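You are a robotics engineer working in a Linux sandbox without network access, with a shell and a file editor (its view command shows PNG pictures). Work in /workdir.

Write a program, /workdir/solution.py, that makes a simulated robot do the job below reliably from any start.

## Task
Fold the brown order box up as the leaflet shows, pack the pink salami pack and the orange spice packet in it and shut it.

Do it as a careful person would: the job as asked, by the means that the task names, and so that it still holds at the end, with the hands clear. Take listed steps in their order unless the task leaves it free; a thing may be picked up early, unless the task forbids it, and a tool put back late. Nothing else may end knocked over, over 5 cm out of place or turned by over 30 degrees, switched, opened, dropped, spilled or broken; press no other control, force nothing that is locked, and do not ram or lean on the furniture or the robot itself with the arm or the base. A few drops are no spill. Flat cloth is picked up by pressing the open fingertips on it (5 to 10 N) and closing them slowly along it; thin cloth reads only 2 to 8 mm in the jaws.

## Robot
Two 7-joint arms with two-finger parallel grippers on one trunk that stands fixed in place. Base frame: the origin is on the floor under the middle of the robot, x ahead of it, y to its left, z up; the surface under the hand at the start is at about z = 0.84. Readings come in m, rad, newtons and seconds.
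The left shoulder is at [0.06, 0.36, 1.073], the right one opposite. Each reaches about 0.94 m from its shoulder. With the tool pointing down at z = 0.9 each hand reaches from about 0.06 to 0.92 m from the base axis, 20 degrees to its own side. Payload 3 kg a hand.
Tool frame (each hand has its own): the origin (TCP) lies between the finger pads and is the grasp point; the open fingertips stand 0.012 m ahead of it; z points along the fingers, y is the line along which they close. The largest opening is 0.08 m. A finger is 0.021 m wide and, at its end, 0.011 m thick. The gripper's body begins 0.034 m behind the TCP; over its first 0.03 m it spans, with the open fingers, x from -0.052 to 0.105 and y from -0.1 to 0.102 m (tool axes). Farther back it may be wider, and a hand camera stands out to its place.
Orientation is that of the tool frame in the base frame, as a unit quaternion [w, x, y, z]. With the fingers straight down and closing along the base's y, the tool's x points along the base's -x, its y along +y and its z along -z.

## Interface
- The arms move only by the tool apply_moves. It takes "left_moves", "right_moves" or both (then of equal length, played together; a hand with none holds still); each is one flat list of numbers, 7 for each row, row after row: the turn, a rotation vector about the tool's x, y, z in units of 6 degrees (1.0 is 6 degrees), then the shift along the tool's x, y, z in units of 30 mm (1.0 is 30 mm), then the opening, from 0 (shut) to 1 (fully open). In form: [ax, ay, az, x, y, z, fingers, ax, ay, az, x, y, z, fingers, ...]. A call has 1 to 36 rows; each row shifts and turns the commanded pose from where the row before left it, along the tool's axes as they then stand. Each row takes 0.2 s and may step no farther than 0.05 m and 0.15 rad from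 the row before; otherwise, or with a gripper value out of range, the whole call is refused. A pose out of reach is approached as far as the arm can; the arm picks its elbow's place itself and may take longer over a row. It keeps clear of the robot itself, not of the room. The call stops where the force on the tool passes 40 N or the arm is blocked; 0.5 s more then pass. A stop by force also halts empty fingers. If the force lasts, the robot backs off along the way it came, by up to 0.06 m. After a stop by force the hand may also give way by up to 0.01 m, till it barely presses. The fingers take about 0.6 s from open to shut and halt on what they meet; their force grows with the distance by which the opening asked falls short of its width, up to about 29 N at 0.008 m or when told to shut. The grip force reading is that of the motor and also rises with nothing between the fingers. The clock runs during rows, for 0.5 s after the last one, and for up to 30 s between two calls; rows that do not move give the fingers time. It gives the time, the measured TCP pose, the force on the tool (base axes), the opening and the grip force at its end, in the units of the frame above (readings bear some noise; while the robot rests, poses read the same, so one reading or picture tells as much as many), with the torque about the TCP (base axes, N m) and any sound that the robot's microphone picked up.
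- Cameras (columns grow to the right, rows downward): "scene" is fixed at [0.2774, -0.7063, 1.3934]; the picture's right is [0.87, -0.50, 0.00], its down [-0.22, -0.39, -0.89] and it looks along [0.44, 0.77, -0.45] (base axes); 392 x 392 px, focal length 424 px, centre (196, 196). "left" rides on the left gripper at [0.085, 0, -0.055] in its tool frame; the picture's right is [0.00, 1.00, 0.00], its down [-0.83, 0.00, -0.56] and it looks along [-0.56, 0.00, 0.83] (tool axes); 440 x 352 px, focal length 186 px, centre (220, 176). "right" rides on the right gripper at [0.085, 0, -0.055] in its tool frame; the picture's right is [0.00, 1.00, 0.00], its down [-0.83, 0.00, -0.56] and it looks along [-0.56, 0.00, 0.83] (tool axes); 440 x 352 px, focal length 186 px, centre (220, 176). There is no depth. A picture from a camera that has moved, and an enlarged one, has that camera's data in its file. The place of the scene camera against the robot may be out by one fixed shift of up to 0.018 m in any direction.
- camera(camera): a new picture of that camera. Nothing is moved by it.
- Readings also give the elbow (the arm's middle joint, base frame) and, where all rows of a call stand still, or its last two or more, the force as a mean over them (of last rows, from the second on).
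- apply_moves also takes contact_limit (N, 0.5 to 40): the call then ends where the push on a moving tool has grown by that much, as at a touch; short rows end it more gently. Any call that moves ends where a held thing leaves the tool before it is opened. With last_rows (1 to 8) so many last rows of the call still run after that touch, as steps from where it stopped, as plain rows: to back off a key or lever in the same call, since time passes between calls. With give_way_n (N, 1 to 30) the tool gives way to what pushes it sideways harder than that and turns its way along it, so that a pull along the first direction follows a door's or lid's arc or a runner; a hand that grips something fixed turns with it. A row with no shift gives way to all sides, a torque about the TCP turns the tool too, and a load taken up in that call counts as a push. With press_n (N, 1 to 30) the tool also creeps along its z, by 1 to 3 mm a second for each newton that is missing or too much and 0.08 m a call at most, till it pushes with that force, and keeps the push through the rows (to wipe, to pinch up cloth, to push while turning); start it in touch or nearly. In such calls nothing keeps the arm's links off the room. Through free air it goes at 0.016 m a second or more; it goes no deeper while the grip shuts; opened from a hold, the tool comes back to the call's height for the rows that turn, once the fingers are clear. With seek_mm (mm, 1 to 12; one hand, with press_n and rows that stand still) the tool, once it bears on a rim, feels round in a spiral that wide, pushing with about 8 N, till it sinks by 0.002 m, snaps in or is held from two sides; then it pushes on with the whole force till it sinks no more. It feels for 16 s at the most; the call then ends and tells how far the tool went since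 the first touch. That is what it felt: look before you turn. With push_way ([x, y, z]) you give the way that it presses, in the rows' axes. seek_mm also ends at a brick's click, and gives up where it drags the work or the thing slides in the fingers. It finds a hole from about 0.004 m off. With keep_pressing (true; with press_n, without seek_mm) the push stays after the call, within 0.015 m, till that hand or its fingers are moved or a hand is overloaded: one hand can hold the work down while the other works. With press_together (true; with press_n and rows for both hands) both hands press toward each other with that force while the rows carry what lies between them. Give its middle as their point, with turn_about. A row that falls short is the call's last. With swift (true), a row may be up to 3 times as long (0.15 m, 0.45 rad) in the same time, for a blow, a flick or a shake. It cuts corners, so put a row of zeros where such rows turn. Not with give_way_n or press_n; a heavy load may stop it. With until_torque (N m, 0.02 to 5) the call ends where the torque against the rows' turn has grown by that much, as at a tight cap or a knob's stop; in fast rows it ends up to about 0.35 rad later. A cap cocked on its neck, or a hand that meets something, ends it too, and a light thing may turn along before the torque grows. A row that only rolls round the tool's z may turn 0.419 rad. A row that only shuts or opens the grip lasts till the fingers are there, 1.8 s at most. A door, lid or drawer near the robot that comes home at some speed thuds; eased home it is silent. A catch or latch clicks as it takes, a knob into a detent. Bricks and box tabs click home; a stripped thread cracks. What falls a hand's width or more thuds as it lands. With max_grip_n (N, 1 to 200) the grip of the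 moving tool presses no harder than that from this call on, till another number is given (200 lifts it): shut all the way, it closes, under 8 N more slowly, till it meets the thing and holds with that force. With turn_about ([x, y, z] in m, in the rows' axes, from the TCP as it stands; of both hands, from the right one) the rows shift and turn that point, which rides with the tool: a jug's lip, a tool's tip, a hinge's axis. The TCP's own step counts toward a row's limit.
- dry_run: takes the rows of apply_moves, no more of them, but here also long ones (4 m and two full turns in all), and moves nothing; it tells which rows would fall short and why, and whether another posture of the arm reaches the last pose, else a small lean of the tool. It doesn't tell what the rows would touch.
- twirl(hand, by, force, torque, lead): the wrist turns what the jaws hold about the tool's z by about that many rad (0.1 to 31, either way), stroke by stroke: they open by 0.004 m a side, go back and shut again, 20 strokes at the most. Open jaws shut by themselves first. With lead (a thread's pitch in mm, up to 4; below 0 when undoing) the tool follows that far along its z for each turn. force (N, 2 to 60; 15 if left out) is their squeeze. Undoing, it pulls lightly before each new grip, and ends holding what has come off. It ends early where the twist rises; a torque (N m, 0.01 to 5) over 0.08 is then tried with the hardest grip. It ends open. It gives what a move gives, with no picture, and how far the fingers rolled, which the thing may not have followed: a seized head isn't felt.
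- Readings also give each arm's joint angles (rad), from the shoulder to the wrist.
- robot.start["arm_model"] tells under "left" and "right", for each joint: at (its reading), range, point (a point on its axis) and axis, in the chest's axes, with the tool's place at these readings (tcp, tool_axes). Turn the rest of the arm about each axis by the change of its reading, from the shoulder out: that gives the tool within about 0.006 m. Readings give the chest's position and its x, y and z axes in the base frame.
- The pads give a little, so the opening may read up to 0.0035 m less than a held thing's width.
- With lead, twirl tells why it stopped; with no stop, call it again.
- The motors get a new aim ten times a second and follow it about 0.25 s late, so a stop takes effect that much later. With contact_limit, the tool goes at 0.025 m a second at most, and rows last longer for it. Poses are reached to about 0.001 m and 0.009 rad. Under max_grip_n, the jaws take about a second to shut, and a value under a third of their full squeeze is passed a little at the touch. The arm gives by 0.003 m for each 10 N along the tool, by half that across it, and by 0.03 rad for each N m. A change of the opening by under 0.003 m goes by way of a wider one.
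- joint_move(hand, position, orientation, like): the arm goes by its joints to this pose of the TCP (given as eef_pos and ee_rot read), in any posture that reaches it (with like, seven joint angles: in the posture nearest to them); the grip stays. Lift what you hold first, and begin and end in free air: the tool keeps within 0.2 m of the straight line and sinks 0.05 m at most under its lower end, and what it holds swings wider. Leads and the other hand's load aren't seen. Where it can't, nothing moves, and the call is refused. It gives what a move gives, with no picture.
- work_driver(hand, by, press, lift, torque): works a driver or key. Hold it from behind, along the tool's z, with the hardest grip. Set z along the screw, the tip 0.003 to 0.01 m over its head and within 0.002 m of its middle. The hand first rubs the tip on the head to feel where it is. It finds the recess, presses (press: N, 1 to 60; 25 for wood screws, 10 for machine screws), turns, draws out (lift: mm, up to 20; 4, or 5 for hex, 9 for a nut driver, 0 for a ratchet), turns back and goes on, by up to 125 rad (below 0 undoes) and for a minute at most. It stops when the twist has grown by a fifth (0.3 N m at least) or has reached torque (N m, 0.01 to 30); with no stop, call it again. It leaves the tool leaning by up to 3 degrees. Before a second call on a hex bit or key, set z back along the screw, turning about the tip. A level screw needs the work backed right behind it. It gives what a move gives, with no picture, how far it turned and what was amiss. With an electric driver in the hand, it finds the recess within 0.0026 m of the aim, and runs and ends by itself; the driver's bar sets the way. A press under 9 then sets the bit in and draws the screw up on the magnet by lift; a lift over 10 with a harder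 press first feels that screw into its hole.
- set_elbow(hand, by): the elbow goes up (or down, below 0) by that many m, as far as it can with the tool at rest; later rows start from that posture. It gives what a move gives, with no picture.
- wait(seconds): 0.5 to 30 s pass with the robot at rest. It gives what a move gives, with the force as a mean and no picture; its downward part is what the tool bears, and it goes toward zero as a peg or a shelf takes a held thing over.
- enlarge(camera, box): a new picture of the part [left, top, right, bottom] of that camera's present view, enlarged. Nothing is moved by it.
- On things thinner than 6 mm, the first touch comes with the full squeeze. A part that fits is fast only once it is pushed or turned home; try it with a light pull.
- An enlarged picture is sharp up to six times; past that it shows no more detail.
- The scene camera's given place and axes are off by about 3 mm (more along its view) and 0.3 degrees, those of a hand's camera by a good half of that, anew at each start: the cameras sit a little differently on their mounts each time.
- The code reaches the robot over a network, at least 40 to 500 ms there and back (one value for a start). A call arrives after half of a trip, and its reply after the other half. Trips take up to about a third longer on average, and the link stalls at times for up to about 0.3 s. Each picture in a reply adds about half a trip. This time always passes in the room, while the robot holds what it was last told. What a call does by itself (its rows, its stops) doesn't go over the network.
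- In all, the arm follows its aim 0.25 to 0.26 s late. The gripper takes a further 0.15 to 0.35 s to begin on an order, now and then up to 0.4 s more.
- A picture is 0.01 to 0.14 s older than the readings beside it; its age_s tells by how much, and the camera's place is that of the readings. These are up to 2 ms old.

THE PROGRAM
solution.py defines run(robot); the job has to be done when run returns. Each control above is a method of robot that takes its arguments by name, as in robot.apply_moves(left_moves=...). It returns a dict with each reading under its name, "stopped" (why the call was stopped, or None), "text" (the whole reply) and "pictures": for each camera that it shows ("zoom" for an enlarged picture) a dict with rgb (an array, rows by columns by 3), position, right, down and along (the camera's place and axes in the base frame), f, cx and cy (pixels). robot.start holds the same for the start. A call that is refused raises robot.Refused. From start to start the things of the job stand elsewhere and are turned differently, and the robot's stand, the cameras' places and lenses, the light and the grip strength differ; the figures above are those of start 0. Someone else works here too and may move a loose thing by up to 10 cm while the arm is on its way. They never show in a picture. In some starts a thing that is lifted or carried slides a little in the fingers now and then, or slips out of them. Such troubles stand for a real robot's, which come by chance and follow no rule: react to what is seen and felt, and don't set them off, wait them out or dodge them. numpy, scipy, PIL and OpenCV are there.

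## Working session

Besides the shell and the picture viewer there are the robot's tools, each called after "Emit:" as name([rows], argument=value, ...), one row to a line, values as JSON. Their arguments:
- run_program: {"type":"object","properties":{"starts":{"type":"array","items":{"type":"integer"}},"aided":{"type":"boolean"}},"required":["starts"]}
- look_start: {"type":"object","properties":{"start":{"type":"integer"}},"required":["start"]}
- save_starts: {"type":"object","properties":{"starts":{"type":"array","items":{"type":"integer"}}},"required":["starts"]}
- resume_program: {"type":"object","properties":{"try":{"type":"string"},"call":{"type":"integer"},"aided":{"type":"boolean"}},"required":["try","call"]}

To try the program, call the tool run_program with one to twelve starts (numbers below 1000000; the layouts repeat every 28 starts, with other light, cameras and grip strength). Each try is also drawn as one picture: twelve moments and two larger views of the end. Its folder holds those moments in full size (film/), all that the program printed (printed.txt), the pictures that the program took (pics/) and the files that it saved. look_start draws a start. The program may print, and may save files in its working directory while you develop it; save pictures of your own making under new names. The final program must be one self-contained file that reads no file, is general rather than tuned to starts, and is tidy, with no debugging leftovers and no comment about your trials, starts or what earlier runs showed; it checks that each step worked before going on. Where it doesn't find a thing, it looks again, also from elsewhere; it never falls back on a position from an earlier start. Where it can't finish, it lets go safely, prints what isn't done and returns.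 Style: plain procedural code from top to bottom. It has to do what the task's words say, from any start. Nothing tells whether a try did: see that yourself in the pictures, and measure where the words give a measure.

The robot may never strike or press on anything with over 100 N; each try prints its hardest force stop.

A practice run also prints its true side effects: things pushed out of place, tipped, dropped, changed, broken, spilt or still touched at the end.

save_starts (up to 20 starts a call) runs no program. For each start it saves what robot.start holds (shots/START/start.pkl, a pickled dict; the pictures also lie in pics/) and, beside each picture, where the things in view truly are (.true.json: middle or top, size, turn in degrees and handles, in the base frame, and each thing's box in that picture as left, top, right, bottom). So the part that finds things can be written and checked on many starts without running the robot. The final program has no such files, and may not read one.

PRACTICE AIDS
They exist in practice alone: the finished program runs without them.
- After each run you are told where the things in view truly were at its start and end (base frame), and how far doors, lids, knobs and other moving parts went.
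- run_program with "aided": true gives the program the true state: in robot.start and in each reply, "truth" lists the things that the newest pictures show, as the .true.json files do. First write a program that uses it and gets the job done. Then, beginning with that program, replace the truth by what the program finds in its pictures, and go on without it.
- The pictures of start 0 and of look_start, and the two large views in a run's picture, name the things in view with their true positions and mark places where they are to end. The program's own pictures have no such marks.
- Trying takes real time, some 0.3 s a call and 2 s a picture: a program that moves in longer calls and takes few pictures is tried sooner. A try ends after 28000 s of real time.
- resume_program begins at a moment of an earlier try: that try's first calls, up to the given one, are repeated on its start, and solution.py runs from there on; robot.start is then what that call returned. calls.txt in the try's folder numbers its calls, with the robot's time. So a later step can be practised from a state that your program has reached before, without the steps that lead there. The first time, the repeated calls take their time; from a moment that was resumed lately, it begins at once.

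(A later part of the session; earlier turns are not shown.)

```bash
cd /workdir; cat dev/p5_lid.py dev/p2_vision.py
```

```text
# ---------------------------------------------------------------- the lid's flaps

def lid_point(elevation, u, radius, inward=0):
    """A point of the lid's plane for a lid that rises at `elevation` from straight back."""
    return lid_hinge(state['back wall']) + rot_x(elevation) @ [u, radius, inward]


def fold_wing(robot, side):
    """Raise the lid by its wing, pinch the wing and turn it in, then smooth it down onto the lid."""
    def under(u, v, z, opening=80):
        return put([side * u, v, z], tool(90 - 90 * side, 45), opening, (0, -side * opening / 2, 12))

    def pinched(elevation, angle, opening=0):
        axes = rot_x(elevation) @ rot_y(-side * angle)
        point = lid_point(elevation, side * 77, 53) + axes @ [side * 37, 0, 0]
        return put(point, axes @ rot_x(-90) @ tool(90 - 90 * side, 52), opening, (0, 0, 0))

    def smoothing(elevation, angle, distance, opening=56):
        point = lid_point(elevation, side * 77, 48) + rot_x(elevation) @ rot_y(-side * angle) @ [side * distance, 0, -1.5]
        return put(point, rot_y(side * 22) @ tool(-90 + side * 12, 15), opening, (0, -side * opening / 2, 12))

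    low = lid_point(lid_elevation(), 0, 67) - 30 * UP
    high = lid_hinge(state['back wall']) + [0, 18, 44]
    move(robot, side, under(170, low[1], low[2] + 90), under(150, low[1], low[2] + 10), step=40)
    move(robot, side, under(112, *low[1:]), step=15)
    move(robot, side, *[under(112 - 8 * t, low[1] + (high[1] - low[1]) * t, low[2] + (high[2] - low[2]) * sin(90 * t), 80 - 48 * t)
                        for t in np.linspace(0, 1, 9)[1:]])
    move(robot, side, pinched(72, 0, 24), step=10)
    pinch(robot, side, 'wing')
    move(robot, side, *[pinched(np.interp(t, (0, 0.4, 1), (72, 48, 55)), 90 * t) for t in np.linspace(0, 1, 17)[1:]], swing=8)
    grip(robot, side, 12)
    move(robot, side, smoothing(48, 90, 30, 24), smoothing(40, 105, 32), smoothing(28, 125, 36), step=6)
    move(robot, side, smoothing(15, 145, 40), smoothing(7, 163, 41), step=6, slack=40)
    move(robot, side, smoothing(12, 150, 38), smoothing(25, 120, 35), smoothing(32, 85, 35), step=4)
    move(robot, side, smoothing(35, 75, 40), smoothing(35, 80, 80))
    move(robot, side, shifted(side, [side * 80, -30, 80]))


def fold_tuck(robot):
    """Raise the lid, pinch the tuck and fold it in while the lid goes back again."""
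    axes = tool(180, 20)

    def behind(elevation, radius, opening=80, gap=0):
        return put(lid_point(elevation, -30, radius) + [0, gap + 1.5, 0], axes, opening, (0, opening / 2, 0))

    def pinched(elevation, angle, opening=0):
        point = lid_point(elevation, -30, 89.7) + rot_x(elevation + angle) @ [0, 44, 0]
        return put(point, rot_x(elevation + angle - 90) @ axes, opening, (0, 0, 0))

    now = lid_elevation()
    move(robot, LEFT, behind(now + 22, 200), behind(now + 4, 172), behind(now - 6, 144, gap=10), step=40)
    move(robot, LEFT, *[behind(e, np.interp(e, (now, 80), (138, 132)), np.interp(e, (45, 80), (80, 24)))
                        for e in np.linspace(now - 6, 78, 11)])
    move(robot, LEFT, pinched(78, 3, 24), step=10)
    pinch(robot, LEFT, 'tuck')
    move(robot, LEFT, *[pinched(78 - 73 * t, 3 + 107 * t) for t in np.linspace(0, 1, 16)[1:]])
    move(robot, LEFT, *[pinched(5 + 25 * t, 110 - 50 * t) for t in np.linspace(0, 1, 11)[1:]])
    grip(robot, LEFT, 30)
    move(robot, LEFT, backed_off(aim[LEFT], 50))


def check_wing(robot, side, hands):
    """From its own side, all that shows of a wing's angle is whether it is past about 50 degrees."""
    look(robot, hands, {('wing', side): 92})
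    require(state['wing', side] > 45, f'the {NAME[side]} wing does not stay folded')
    state['wing', side] = 92
    done.add(('wing', side))


def prepare_right_wing(robot):
    take_side_wall(robot, LEFT)
    look(robot, [RIGHT])
    if state['wing', RIGHT] < 45:
        fold_wing(robot, RIGHT)
    release(robot, LEFT, 24)
    check_wing(robot, RIGHT, BOTH)


def prepare_left_wing(robot):
    take_side_wall(robot, RIGHT)
    look(robot, [LEFT])
    if state['wing', LEFT] < 45:
        fold_wing(robot, LEFT)
    check_wing(robot, LEFT, [LEFT])


def prepare_tuck(robot):
    take_side_wall(robot, RIGHT)
    if state['tuck'] < 35:
        fold_tuck(robot)
    release(robot, RIGHT, 24)
    look(robot, BOTH, {'tuck': 55})
    require(state['tuck'] > 35, 'the tuck does not stay folded')


# ---------------------------------------------------------------- packing

def grasp_pose(middle, direction, height, opening, offset=0j):
    """The right hand across a packet, leaning so that the finger on the side of the tray's rim is the higher one."""
    axes = tool(direction)
    outward = (middle - rot_z(scene['bearing'])[:2, :2] @ scene['tray']) @ axes[:2, 1]
    place = np.array([*middle, scene['height'] + height]) + rot_z(direction) @ [offset.real, offset.imag, 0]
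    return place, axes @ rot_x(np.clip(-outward / 4, -5, 5)), opening


def grasp_offset(name, found):
    """How far along and across a packet the hand must be from its middle for the fingers to miss the other one."""
    (length, width), (middle, direction) = PACKETS[name], found[name]
    offsets = np.array([along + across * 1j for along in np.linspace(-length / 2, length / 2, 23) for across in (-4, 0, 4)])
    fingers = [along + side * (width / 2 + 19) * 1j for along in (-11, 0, 11) for side in BOTH]
    fingers = complex(*middle) + unit(direction) * (offsets[:, None] + fingers)
    room = np.full(len(offsets), 3.)
    for other in found.keys() - {name}:
        local = (fingers - complex(*found[other][0])) * unit(-found[other][1])
        gaps = np.maximum(abs(local.real) - PACKETS[other][0] / 2, abs(local.imag) - PACKETS[other][1] / 2)
        room = np.minimum(room, gaps.min(1))
    return offsets[np.argmax(room - 0.03 * abs(offsets.real) - 0.2 * abs(offsets.imag))]


def pick_up(robot, name):
    """Grasp a packet; gives how far from its middle it is held."""
    width = PACKETS[name][1]
    found = search_packet(robot, name)
    for _ in range(4):
        scene[name] = found[name][0]
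        move(robot, RIGHT, grasp_pose(*found[name], PACKET_TOP + 100, 80), step=40)
        closer = find_packets(take_view(robot, RIGHT))
        found.update(closer if name in closer else search_packet(robot, name))
        if np.linalg.norm(found[name][0] - scene[name]) < 10:
            break
    offset = grasp_offset(name, found)
    high, near, down = (grasp_pose(*found[name], PACKET_TOP + rise, width + 14, offset) for rise in (100, 22, 2))
    move(robot, RIGHT, high, near, step=20)
    move(robot, RIGHT, down, contact_limit=10)
    require(reading[RIGHT]['place'][2] < down[0][2] + 5, f'the fingers did not get down beside the {name}')
    grip(robot, RIGHT, 0, max_grip_n=25)
    require(abs(reading[RIGHT]['opening'] - width) < 7, f'the right hand did not get hold of the {name}')
    return offset.real


def lies_in_box(robot, name, top):
    """Whether a packet is seen lying in the box, with its top that high."""
    view = take_view(robot, RIGHT, view_pose(box_origin(), state['yaw'], 30, 330))
    return any(np.all(np.abs(to_box(unproject(view, pixels, top))[:, :2]) < [88, 52]) for pixels in blobs(view[name], 200))


def pack(robot, name, floor):
    """Lay a packet lengthwise into the box, on what lies `floor` above the counter there."""
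    width = PACKETS[name][1]
    if (name, 'lifted') in done and lies_in_box(robot, name, floor + 18):
        return
    offset = np.clip(pick_up(robot, name), -42, 42)
    done.add((name, 'lifted'))
    move(robot, RIGHT, backed_off(aim[RIGHT], 0, 85), step=15)
    look(robot, [LEFT])
    middle = (state['front wall'] - state['back wall']) / 2 + 4
    axes = rot_x(7) @ tool(0)
    move(robot, RIGHT, put([190, -15, 95], axes), put([offset, middle - 8, 95], axes), step=20)
    require(reading[RIGHT]['opening'] > width - 7, f'the {name} slipped out of the hand')
    move(robot, RIGHT, put([offset, middle, 46], axes), step=8)
    grip(robot, RIGHT, width + 6, max_grip_n=200)
    move(robot, RIGHT, backed_off(aim[RIGHT], 60), step=15)
    require(lies_in_box(robot, name, floor + 18), f'the {name} does not lie in the box')


def pack_salami(robot):
    pack(robot, 'salami pack', 3)


def pack_spice(robot):
    pack(robot, 'spice packet', 21)


# ---------------------------------------------------------------- shutting

def hold_wall_top(robot):
    """Hold the box down with the right fingertips, clear of the lid and of the other arm."""
    def fingers(u, z):
        return put([u, -6, z], tool(0, 40), 56, (3, 0, 12))

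    move(robot, RIGHT, fingers(150, 130), fingers(90, 80), step=40)
    move(robot, RIGHT, fingers(90, 66), step=10)
    bear_down(robot, RIGHT, 30)


def leave_wall_top(robot):
    ease_off(robot, RIGHT)
    move(robot, RIGHT, shifted(RIGHT, [0, 0, 12]), shifted(RIGHT, [70, 0, 90]))


def tuck_point(back_wall, elevation, angle, distance):
    """A point on the outer face of the tuck, at a distance from its crease."""
    return (lid_hinge(back_wall) + rot_x(elevation) @ [-30, 89.7, 0]
            + rot_x(elevation + angle) @ [0, distance, -CARD / 2])


def push_lid_over(robot):
    """Push the lid over with the far finger, which only ever slides outward on the tuck, since inward it would jam."""
    wall, now, tuck = min(state['back wall'], 85), lid_elevation(), state['tuck']

    def finger(elevation, gap=0, rise=0):
        point = tuck_point(wall, elevation, tuck + 6, np.interp(elevation - now, (0, 30, 110), (18, 26, 32)))
        return put(point + [0, gap, rise], tool(180, 10), 80, (9, 40, 12))

    gap = 14 + max(0, 36 * cos(now + tuck))
    move(robot, LEFT, finger(now, gap, 70), step=40)
    move(robot, LEFT, finger(now, gap), step=20)
    for first, last in ((now, (now + 125) / 2), ((now + 125) / 2, 125), (125, 162), (162, 105)):
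        move(robot, LEFT, *[finger(elevation) for elevation in np.linspace(first, last, int(abs(last - first) / 4) + 2)])
    move(robot, LEFT, finger(105, 0, 40))


def bring_lid_over(robot):
    """Fold the lid forward, far enough that it stays there."""
    look(robot, BOTH)
    if lid_elevation() < 105:
        hold_wall_top(robot)
        push_lid_over(robot)
        leave_wall_top(robot)
        look(robot, BOTH, {'lid': 38, 'tuck': 48})
    require(lid_elevation() > 105, 'the lid does not stay forward')


def guide_tuck_in(robot):
    """Bend the tuck under with the near finger, and lower it behind the front wall."""
    def finger(*stage, gap=0):
        point = tuck_point(*stage) + rot_x(stage[1] + stage[2]) @ [0, 0, -gap]
        return put(point, rot_x(6) @ tool(180, 10), 80, (9, -40, 12))

    wall, now, tuck = state['back wall'], lid_elevation(), state['tuck']
    move(robot, LEFT, backed_off(finger(wall, now, tuck, 38, gap=40), 30), finger(wall, now, tuck, 38, gap=12), step=30)
    move(robot, LEFT, finger(wall, (now + 136) / 2, 75, 37), finger(wall, 136, 92, 36), finger(83, 136, 100, 36),
         finger(81, 138, 106, 35), step=5)
    move(robot, LEFT, finger(81, 146, 106, 35), finger(81, 152, 104, 34), finger(82, 156, 102, 32), step=4)


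def lid_press_pose(elevation, radius, opening=80):
    """The far finger on the lid; once that is down, the near one stands before the front wall."""
    point = lid_hinge(82) + rot_x(elevation) @ [-30, radius, -CARD / 2]
    return put(point, rot_x(6) @ tool(180, 10), opening, (9, opening / 2, 12))


def sink_tuck(robot):
    """Draw the lid down with the far finger while the near one keeps the tuck behind the front wall."""
    start, end = aim[LEFT][0], lid_press_pose(160, 35, 62)
    for opening in (76.4, 72.8, 69.2, 65.6, 62):
        move(robot, LEFT, (end[0] + (start - end[0]) * (opening - 62) / 18, end[1], opening))
    move(robot, LEFT, *[lid_press_pose(160, 35, opening) for opening in (66, 71, 76, 80, 80, 80)])


def press_lid_down(robot):
    """Press the lid shut, and squeeze: that draws the back wall upright and pushes the front wall upright."""
    move(robot, LEFT, *[lid_press_pose(160 + 18 * t, 35 + 3 * t) for t in np.linspace(0, 1, 6)], step=6)
    push_till_felt(robot, LEFT, 12, -UP)
    place, axes, _ = shifted(LEFT, [0, 2, 0])
    push(robot, LEFT, 12, -UP, *[(place, axes, opening) for opening in (74, 68, 62, 56, 50, 50, 50, 50)])
    move(robot, LEFT, shifted(LEFT, [0, -2, 8]), step=3)
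    move(robot, LEFT, shifted(LEFT, [0, -4, 60]))


def shut_lid(robot):
    hold_wall_top(robot)
    if lid_elevation() < 143:
        guide_tuck_in(robot)
        sink_tuck(robot)
    else:
        move(robot, LEFT, backed_off(lid_press_pose(160, 35), 70), backed_off(lid_press_pose(160, 35), 20), step=40)
    press_lid_down(robot)
    leave_wall_top(robot)
    look(robot, BOTH, {'back wall': 88, 'lid': 92, 'tuck': 88}, height=110)
    require(lid_elevation() > 171, 'the lid does not stay shut')


# ---------------------------------------------------------------- the job

def let_go(robot):
    """Open both hands and take them clear, each to its own side; the one that holds the box down goes last."""
    for hand in sorted(BOTH, key=lambda hand: (hand in pressing, -reading[hand]['place'][2])):
        try:
            ease_off(robot, hand)
            grip(robot, hand, min(80, reading[hand]['opening'] + 16), max_grip_n=200)
            place, axes, opening = backed_off(aim[hand], 50)
            aside = max(0, 200 - hand * (state['y'] - place[1]))
            clear = place + [0, -hand * aside, max(0, scene['height'] + 220 - place[2])]
            move(robot, hand, (place, axes, opening), (clear, axes, opening), step=20, slack=150)
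        except (Failed, robot.Refused) as trouble:
            print(f'while letting go: {trouble}')


def attempt(robot, step):
    """Do a step; where it fails, let go, look again and try anew."""
    for tries in range(3):
        try:
            if tries and step not in (survey, lay_blank_ready):
                look(robot, BOTH)
            step(robot)
            return True
        except (Failed, robot.Refused) as trouble:
            print(f'{step.__name__}: {trouble}')
            let_go(robot)
    return False


STEPS = [survey, lay_blank_ready, calibrate, raise_back_wall, fold_front_wall, build_right_side, open_lid_wide,
         build_left_side, prepare_right_wing, prepare_left_wing, prepare_tuck, pack_salami, pack_spice,
         bring_lid_over, shut_lid]


def begin(robot):
    note(robot.start)
    scene.update(height=840., bearing=0.)
    state.update(dict.fromkeys(CREASES, 0), x=0., y=0., yaw=0., blur=0.)
    state.update({('mount', hand, k): 0. for hand in BOTH for k in range(6)})
    for hand in BOTH:
        aim[hand] = (reading[hand]['place'], reading[hand]['axes'], 80)


def run(robot):
    begin(robot)
    for number, step in enumerate(STEPS):
        if not attempt(robot, step):
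            print('Not done:', ', '.join(left.__name__.replace('_', ' ') for left in STEPS[number:]))
            return
    print('The box is folded, packed and shut.')
# ---------------------------------------------------------------- pictures

def colour_shares(rgb):
    """The shares of red, green and blue in each pixel, with the picture's colour cast taken out."""
    pixels = cv2.GaussianBlur(rgb.astype(np.float32), (0, 0), 0.6) + 2
    shares = pixels / pixels.sum(2, keepdims=True)
    grey = np.full(3, 1 / 3)
    for limit in (0.07, 0.03):
        grey = np.median(shares[np.abs(shares - grey).max(2) < limit], axis=0)
    pixels /= 3 * grey.astype(np.float32)
    return pixels, pixels / pixels.sum(2, keepdims=True)


def closed(mask):
    return cv2.morphologyEx(mask.astype(np.uint8), cv2.MORPH_CLOSE, np.ones((5, 5), np.uint8))


def with_warm_holes(mask, tint):
    """The mask of the card, with the print on it and the packets in it."""
    count, holes, stats, _ = cv2.connectedComponentsWithStats(1 - mask, connectivity=4)
    area = stats[:, cv2.CC_STAT_AREA]
    warm = np.bincount(holes.ravel(), tint.ravel(), count) > 25 * area
    return mask | (warm & (area < mask.size / 10))[holes]


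def make_view(picture, hand):
    """A picture with its camera's data, and its masks of the card and of the two packets."""
    pixels, shares = colour_shares(picture['rgb'])
    red, green, blue = np.moveaxis(shares, 2, 0)
    warmth = red - blue
    hue = (green - blue) / np.maximum(warmth, 1e-3)
    tint = pixels[..., 0] - pixels[..., 2]
    brown = (warmth > 0.085) & (warmth < 0.36) & (hue > 0.3) & (hue < 0.85)
    orange = (((warmth > 0.36) & (tint > 45)) | ((warmth > 0.22) & (tint > 115))) & (hue > 0.2) & (hue < 0.8)
    pink = (pixels[..., 0] - pixels[..., 1] > 33) & (red - green < 0.25) & (hue < 0.15)
    card = brown & (1 - cv2.dilate(closed(orange), np.ones((5, 5), np.uint8)))
    return {'hand': hand, 'place': np.array(picture['position']) * 1000,
            'axes': np.array([picture['right'], picture['down'], picture['along']]).T,
            'focal': picture['f'], 'centre': np.array([picture['cx'], picture['cy']]) - 0.5,
            'tint': tint, 'card': with_warm_holes(card, tint), 'salami pack': closed(pink), 'spice packet': closed(orange)}


def camera_frame(view, guess):
    error = [guess['mount', view['hand'], k] for k in range(6)]
    return view['place'] + view['axes'] @ error[:3], view['axes'] @ turned(error[3:])


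def project(view, points, guess):
    place, axes = camera_frame(view, guess)
    local = (points - place) @ axes
    return view['centre'] + view['focal'] * local[..., :2] / np.maximum(local[..., 2:], 20)


def unproject(view, pixels, height):
    """The places of pixels on the level plane `height` above the counter."""
    place, axes = camera_frame(view, state)
    rays = np.c_[(pixels - view['centre']) / view['focal'], np.ones(len(pixels))] @ axes.T
    return place + rays * (scene['height'] + height - place[2]) / np.minimum(rays[:, 2:], -0.05)


def sample(image, pixels):
    pixels = pixels.astype(np.float32)
    return cv2.remap(image, pixels[..., 0], pixels[..., 1], cv2.INTER_LINEAR, borderMode=cv2.BORDER_REPLICATE)


def blobs(mask, least=30):
    """The pixels of each patch of a mask, the largest patch first."""
    count, labels, stats, _ = cv2.connectedComponentsWithStats(mask)
    order = sorted(range(1, count), key=lambda k: -stats[k, cv2.CC_STAT_AREA])
    return [np.argwhere(labels == k)[:, ::-1] for k in order if stats[k, cv2.CC_STAT_AREA] >= least]


def silhouette(view, guess):
    """The mask that the box would give in a view."""
    mask = np.zeros_like(view['card'])
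    for name, (axes, origin) in panel_frames(guess).items():
        outline = PANELS[name][3]
        for face in (0, CARD):
            corners = project(view, np.c_[outline, np.full(len(outline), face)] @ axes.T + origin, guess)
            cv2.fillPoly(mask, [np.round(corners * 8).astype(np.int32)], 1, shift=3)
    return mask


def mismatch(views, guess):
    """The pixels in which the pictures differ from the guessed box, as a share of the box's."""
    masks = [silhouette(view, guess) for view in views]
    wrong = sum(np.count_nonzero(mask != view['card']) for mask, view in zip(masks, views))
    return wrong / max(1, sum(np.count_nonzero(view['card']) for view in views))


def covered(views):
    """The share of the box's silhouette in which the pictures do show card."""
    masks = [silhouette(view, state) for view in views]
    shown = sum(np.count_nonzero(mask & view['card']) for mask, view in zip(masks, views))
    return shown / max(1, sum(np.count_nonzero(mask) for mask in masks))


def rim_points(guess, chosen, places):
    axes, origins = (np.array(part)[RIM_PANEL[chosen]] for part in zip(*panel_frames(guess).values()))
    return np.einsum('nij,nj->ni', axes, places) + origins


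def match_edges(view, reach):
    """Pair points on the silhouette's border with the card's nearest edge in the picture."""
    chosen = np.tile(np.arange(len(RIM_PANEL)), 2)
    lower, upper, ahead = (project(view, rim_points(state, chosen, RIM_PLACE[chosen] + step), state)
                           for step in (0, CARD * UP, RIM_DIRECTION[chosen]))
    normal = (ahead - lower)[:, ::-1] * [1, -1] * np.repeat([[1], [-1]], len(RIM_PANEL), 0)
    normal /= np.linalg.norm(normal, axis=1, keepdims=True) + 1e-9
    on_top = np.sum((upper - lower) * normal, axis=1) > 0
    pixel = np.where(on_top[:, None], upper, lower)
    places = RIM_PLACE[chosen] + np.outer(on_top, CARD * UP)

    beyond = pixel[:, None] + normal[:, None] * np.array([[2], [3.5], [5]])
    in_sight = np.all((pixel > 4) & (pixel < np.array(view['card'].shape[::-1]) - 5), axis=1)
    border = in_sight & ~sample(silhouette(view, state), beyond).any(1)

    steps = np.arange(-reach - 2, reach + 2.1, 0.5)
    card = sample(view['card'], pixel[:, None] + normal[:, None] * steps[:, None]) > 0
    ends = card[:, 1:-4] & card[:, 2:-3] & ~card[:, 3:-2] & ~card[:, 5:]
    offset = steps[2:-3][np.argmin(np.where(ends, np.abs(steps[2:-3]), np.inf), axis=1)]

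    steps = np.arange(-2.5, 2.6, 0.5)
    tint = sample(view['tint'], pixel[:, None] + normal[:, None] * (offset[:, None] + steps)[..., None])
    fall = np.maximum(-np.diff(tint), 0) ** 2 + 1e-9
    offset = offset + fall @ (steps[1:] - 0.25) / fall.sum(1)
    keep = border & ends.any(1)
    return chosen[keep], places[keep], normal[keep], (pixel + normal * offset[:, None])[keep]


def edge_errors(views, matches, guess):
    return np.concatenate([
        np.sum((project(view, rim_points(guess, chosen, places), guess) - seen) * normal, axis=1) + guess['blur']
        for view, (chosen, places, normal, seen) in zip(views, matches)])


def within_limits(guess):
    """Once both side walls are locked, the front and the back wall have little play."""
    if any(('inner wall', side) not in done for side in BOTH):
        return guess
    return {**guess, **{name: np.clip(guess[name], 80, 92) for name in ('front wall', 'back wall')}}


def fit_edges(views, spreads, reaches=(16, 12, 8, 5, 4, 3, 2, 2)):
    """Move the entries of the state that `spreads` names till the box's outline lies on the edges seen."""
    keys, spread = list(spreads), np.array(list(spreads.values()), float)
    start = np.array([state[key] for key in keys])
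    for reach in reaches:
        matches = [match_edges(view, reach) for view in views]
        errors = edge_errors(views, matches, state)
        require(len(errors) > 40, 'the box is not in sight')
        slopes = np.array([edge_errors(views, matches, {**state, key: state[key] + 0.05}) - errors
                           for key in keys]).T / 0.05
        now = np.array([state[key] for key in keys])
        change = np.zeros(len(keys))
        for _ in range(4):
            weighted = slopes.T / (1 + ((errors + slopes @ change) / (0.25 * reach)) ** 2) ** 2
            change = np.linalg.solve(weighted @ slopes + np.diag(spread ** -2),
                                     (start - now) * spread ** -2 - weighted @ errors)
        state.update(within_limits({**state, **dict(zip(keys, now + change))}))


def search_place(views, turns):
    """Find the box anew, wherever the largest patch of card is."""
    patches = blobs(views[0]['card'], 500)
    require(patches, 'the box is not in sight')
    middle = unproject(views[0], patches[0], 10).mean(0)
    guesses = [dict(state)]
    for turn in turns:
        guess = {**state, 'x': middle[0], 'y': middle[1], 'yaw': state['yaw'] + turn}
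        for _ in range(3):
            pixels = np.argwhere(silhouette(views[0], guess))[:, ::-1]
            if len(pixels):
                shift = middle - unproject(views[0], pixels, 10).mean(0)
                guess.update(x=guess['x'] + shift[0], y=guess['y'] + shift[1])
        guesses.append(guess)
    state.update(min(guesses, key=lambda guess: mismatch(views, guess)))


def search_folds(views):
    """Try other angles of the back wall, lid and tuck, each with and without taking the next panel along."""
    for creases in 2 * [('back wall',), ('back wall', 'lid'), ('lid',), ('lid', 'tuck'), ('tuck',)]:
        def bent(change):
            return within_limits({**state, **{name: state[name] + sign * change for name, sign in zip(creases, (1, -1))}})

        state.update(bent(min(range(-32, 33, 4), key=lambda change: mismatch(views, bent(change)) + 6e-4 * abs(change))))


def fit_folds(views, expected, before):
    """Fit the box to the pictures from about its present place; gives the mismatch that is left."""
    for name, angle in expected.items():
        angles = np.arange(min(angle, before[name]) - 12, max(angle, before[name]) + 13, 4)
        state[name] = min(angles, key=lambda a: mismatch(views, {**state, name: a}) + 5e-5 * abs(a - angle))
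    if state['back wall'] > 30:
        search_folds(views)
    loose = [name for name in CREASES if state[name] != 0 and name not in done]
    fit_edges(views, {'x': 20, 'y': 20, 'yaw': 10, **dict.fromkeys(loose, 4)})
    return mismatch(views, state)


def fit_box(views, expected):
    """Measure the box's place and folds; `expected` holds the angles that the last step should have left."""
    before, fits = dict(state), []
    state.update(expected)
    in_doubt = covered(views) < 0.8
    with suppress(Failed):
        fits.append((fit_folds(views, expected, before), dict(state)))
    if in_doubt or not fits:
        state.update({**before, **expected})
        search_place(views, range(-30, 31, 6))
        fits.append((fit_folds(views, expected, before) + 0.01, dict(state)))
    state.update(min(fits, key=lambda fit: fit[0])[1])
    require(covered(views) > 0.6, 'the box does not look as it should')


def find_packets(view):
    """For each packet in a view, the middle of its top and the bearing of its long side."""
    found = {}
    for name, (length, width) in PACKETS.items():
        for pixels in blobs(view[name]):
            points = unproject(view, pixels, PACKET_TOP)[:, :2].astype(np.float32)
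            middle, sides, angle = cv2.minAreaRect(points)
            filled = cv2.contourArea(cv2.convexHull(points)) > 0.8 * sides[0] * sides[1]
            near = np.linalg.norm(middle - view['place'][:2]) < 400
            if near and filled and abs(max(sides) - length) < 14 and abs(min(sides) - width) < 16:
                found.setdefault(name, (np.array(middle), (angle + 90 * (sides[1] > sides[0]) - 20) % 180 - 160))
    return found
```

Emit:
look_start(start=1)

```text
clock: 0.0
left_eef_pos: [0.4225, 0.5116, 1.1488]
left_ee_rot: [0.0, 0.0, 1.0, 0.0]
left_ft_force: [-0.5, 0.2, -0.4]
left_wrist_torque: [0.0, -0.01, -0.01]
left_gripper_width: 0.08
left_grasp_force: 0.1
left_joint angles: [-0.351, -0.524, -0.037, 2.388, -0.019, 1.278, -0.377]
left_elbow: [-0.0237, 0.3328, 1.3879]
right_eef_pos: [0.5223, 0.0934, 1.1344]
right_ee_rot: [0.0, 0.0, 1.0, 0.0]
right_ft_force: [0.6, 0.1, -0.3]
right_wrist_torque: [0.01, 0.0, -0.01]
right_gripper_width: 0.0801
right_grasp_force: 0.0
right_joint angles: [0.682, 0.283, 0.11, 1.532, -0.031, 1.328, 0.796]
right_elbow: [0.184, -0.2492, 1.3527]
chest position: [0.0001, -0.0, 1.073]
chest axes: [[1.0, 0.0, 0.0], [0.0, 1.0, 0.0], [0.0, 0.0, 1.0]]
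pictures: runs/074_start1/pics/000_scene.png, runs/074_start1/pics/000_right.png, runs/074_start1/pics/000_left.png
```

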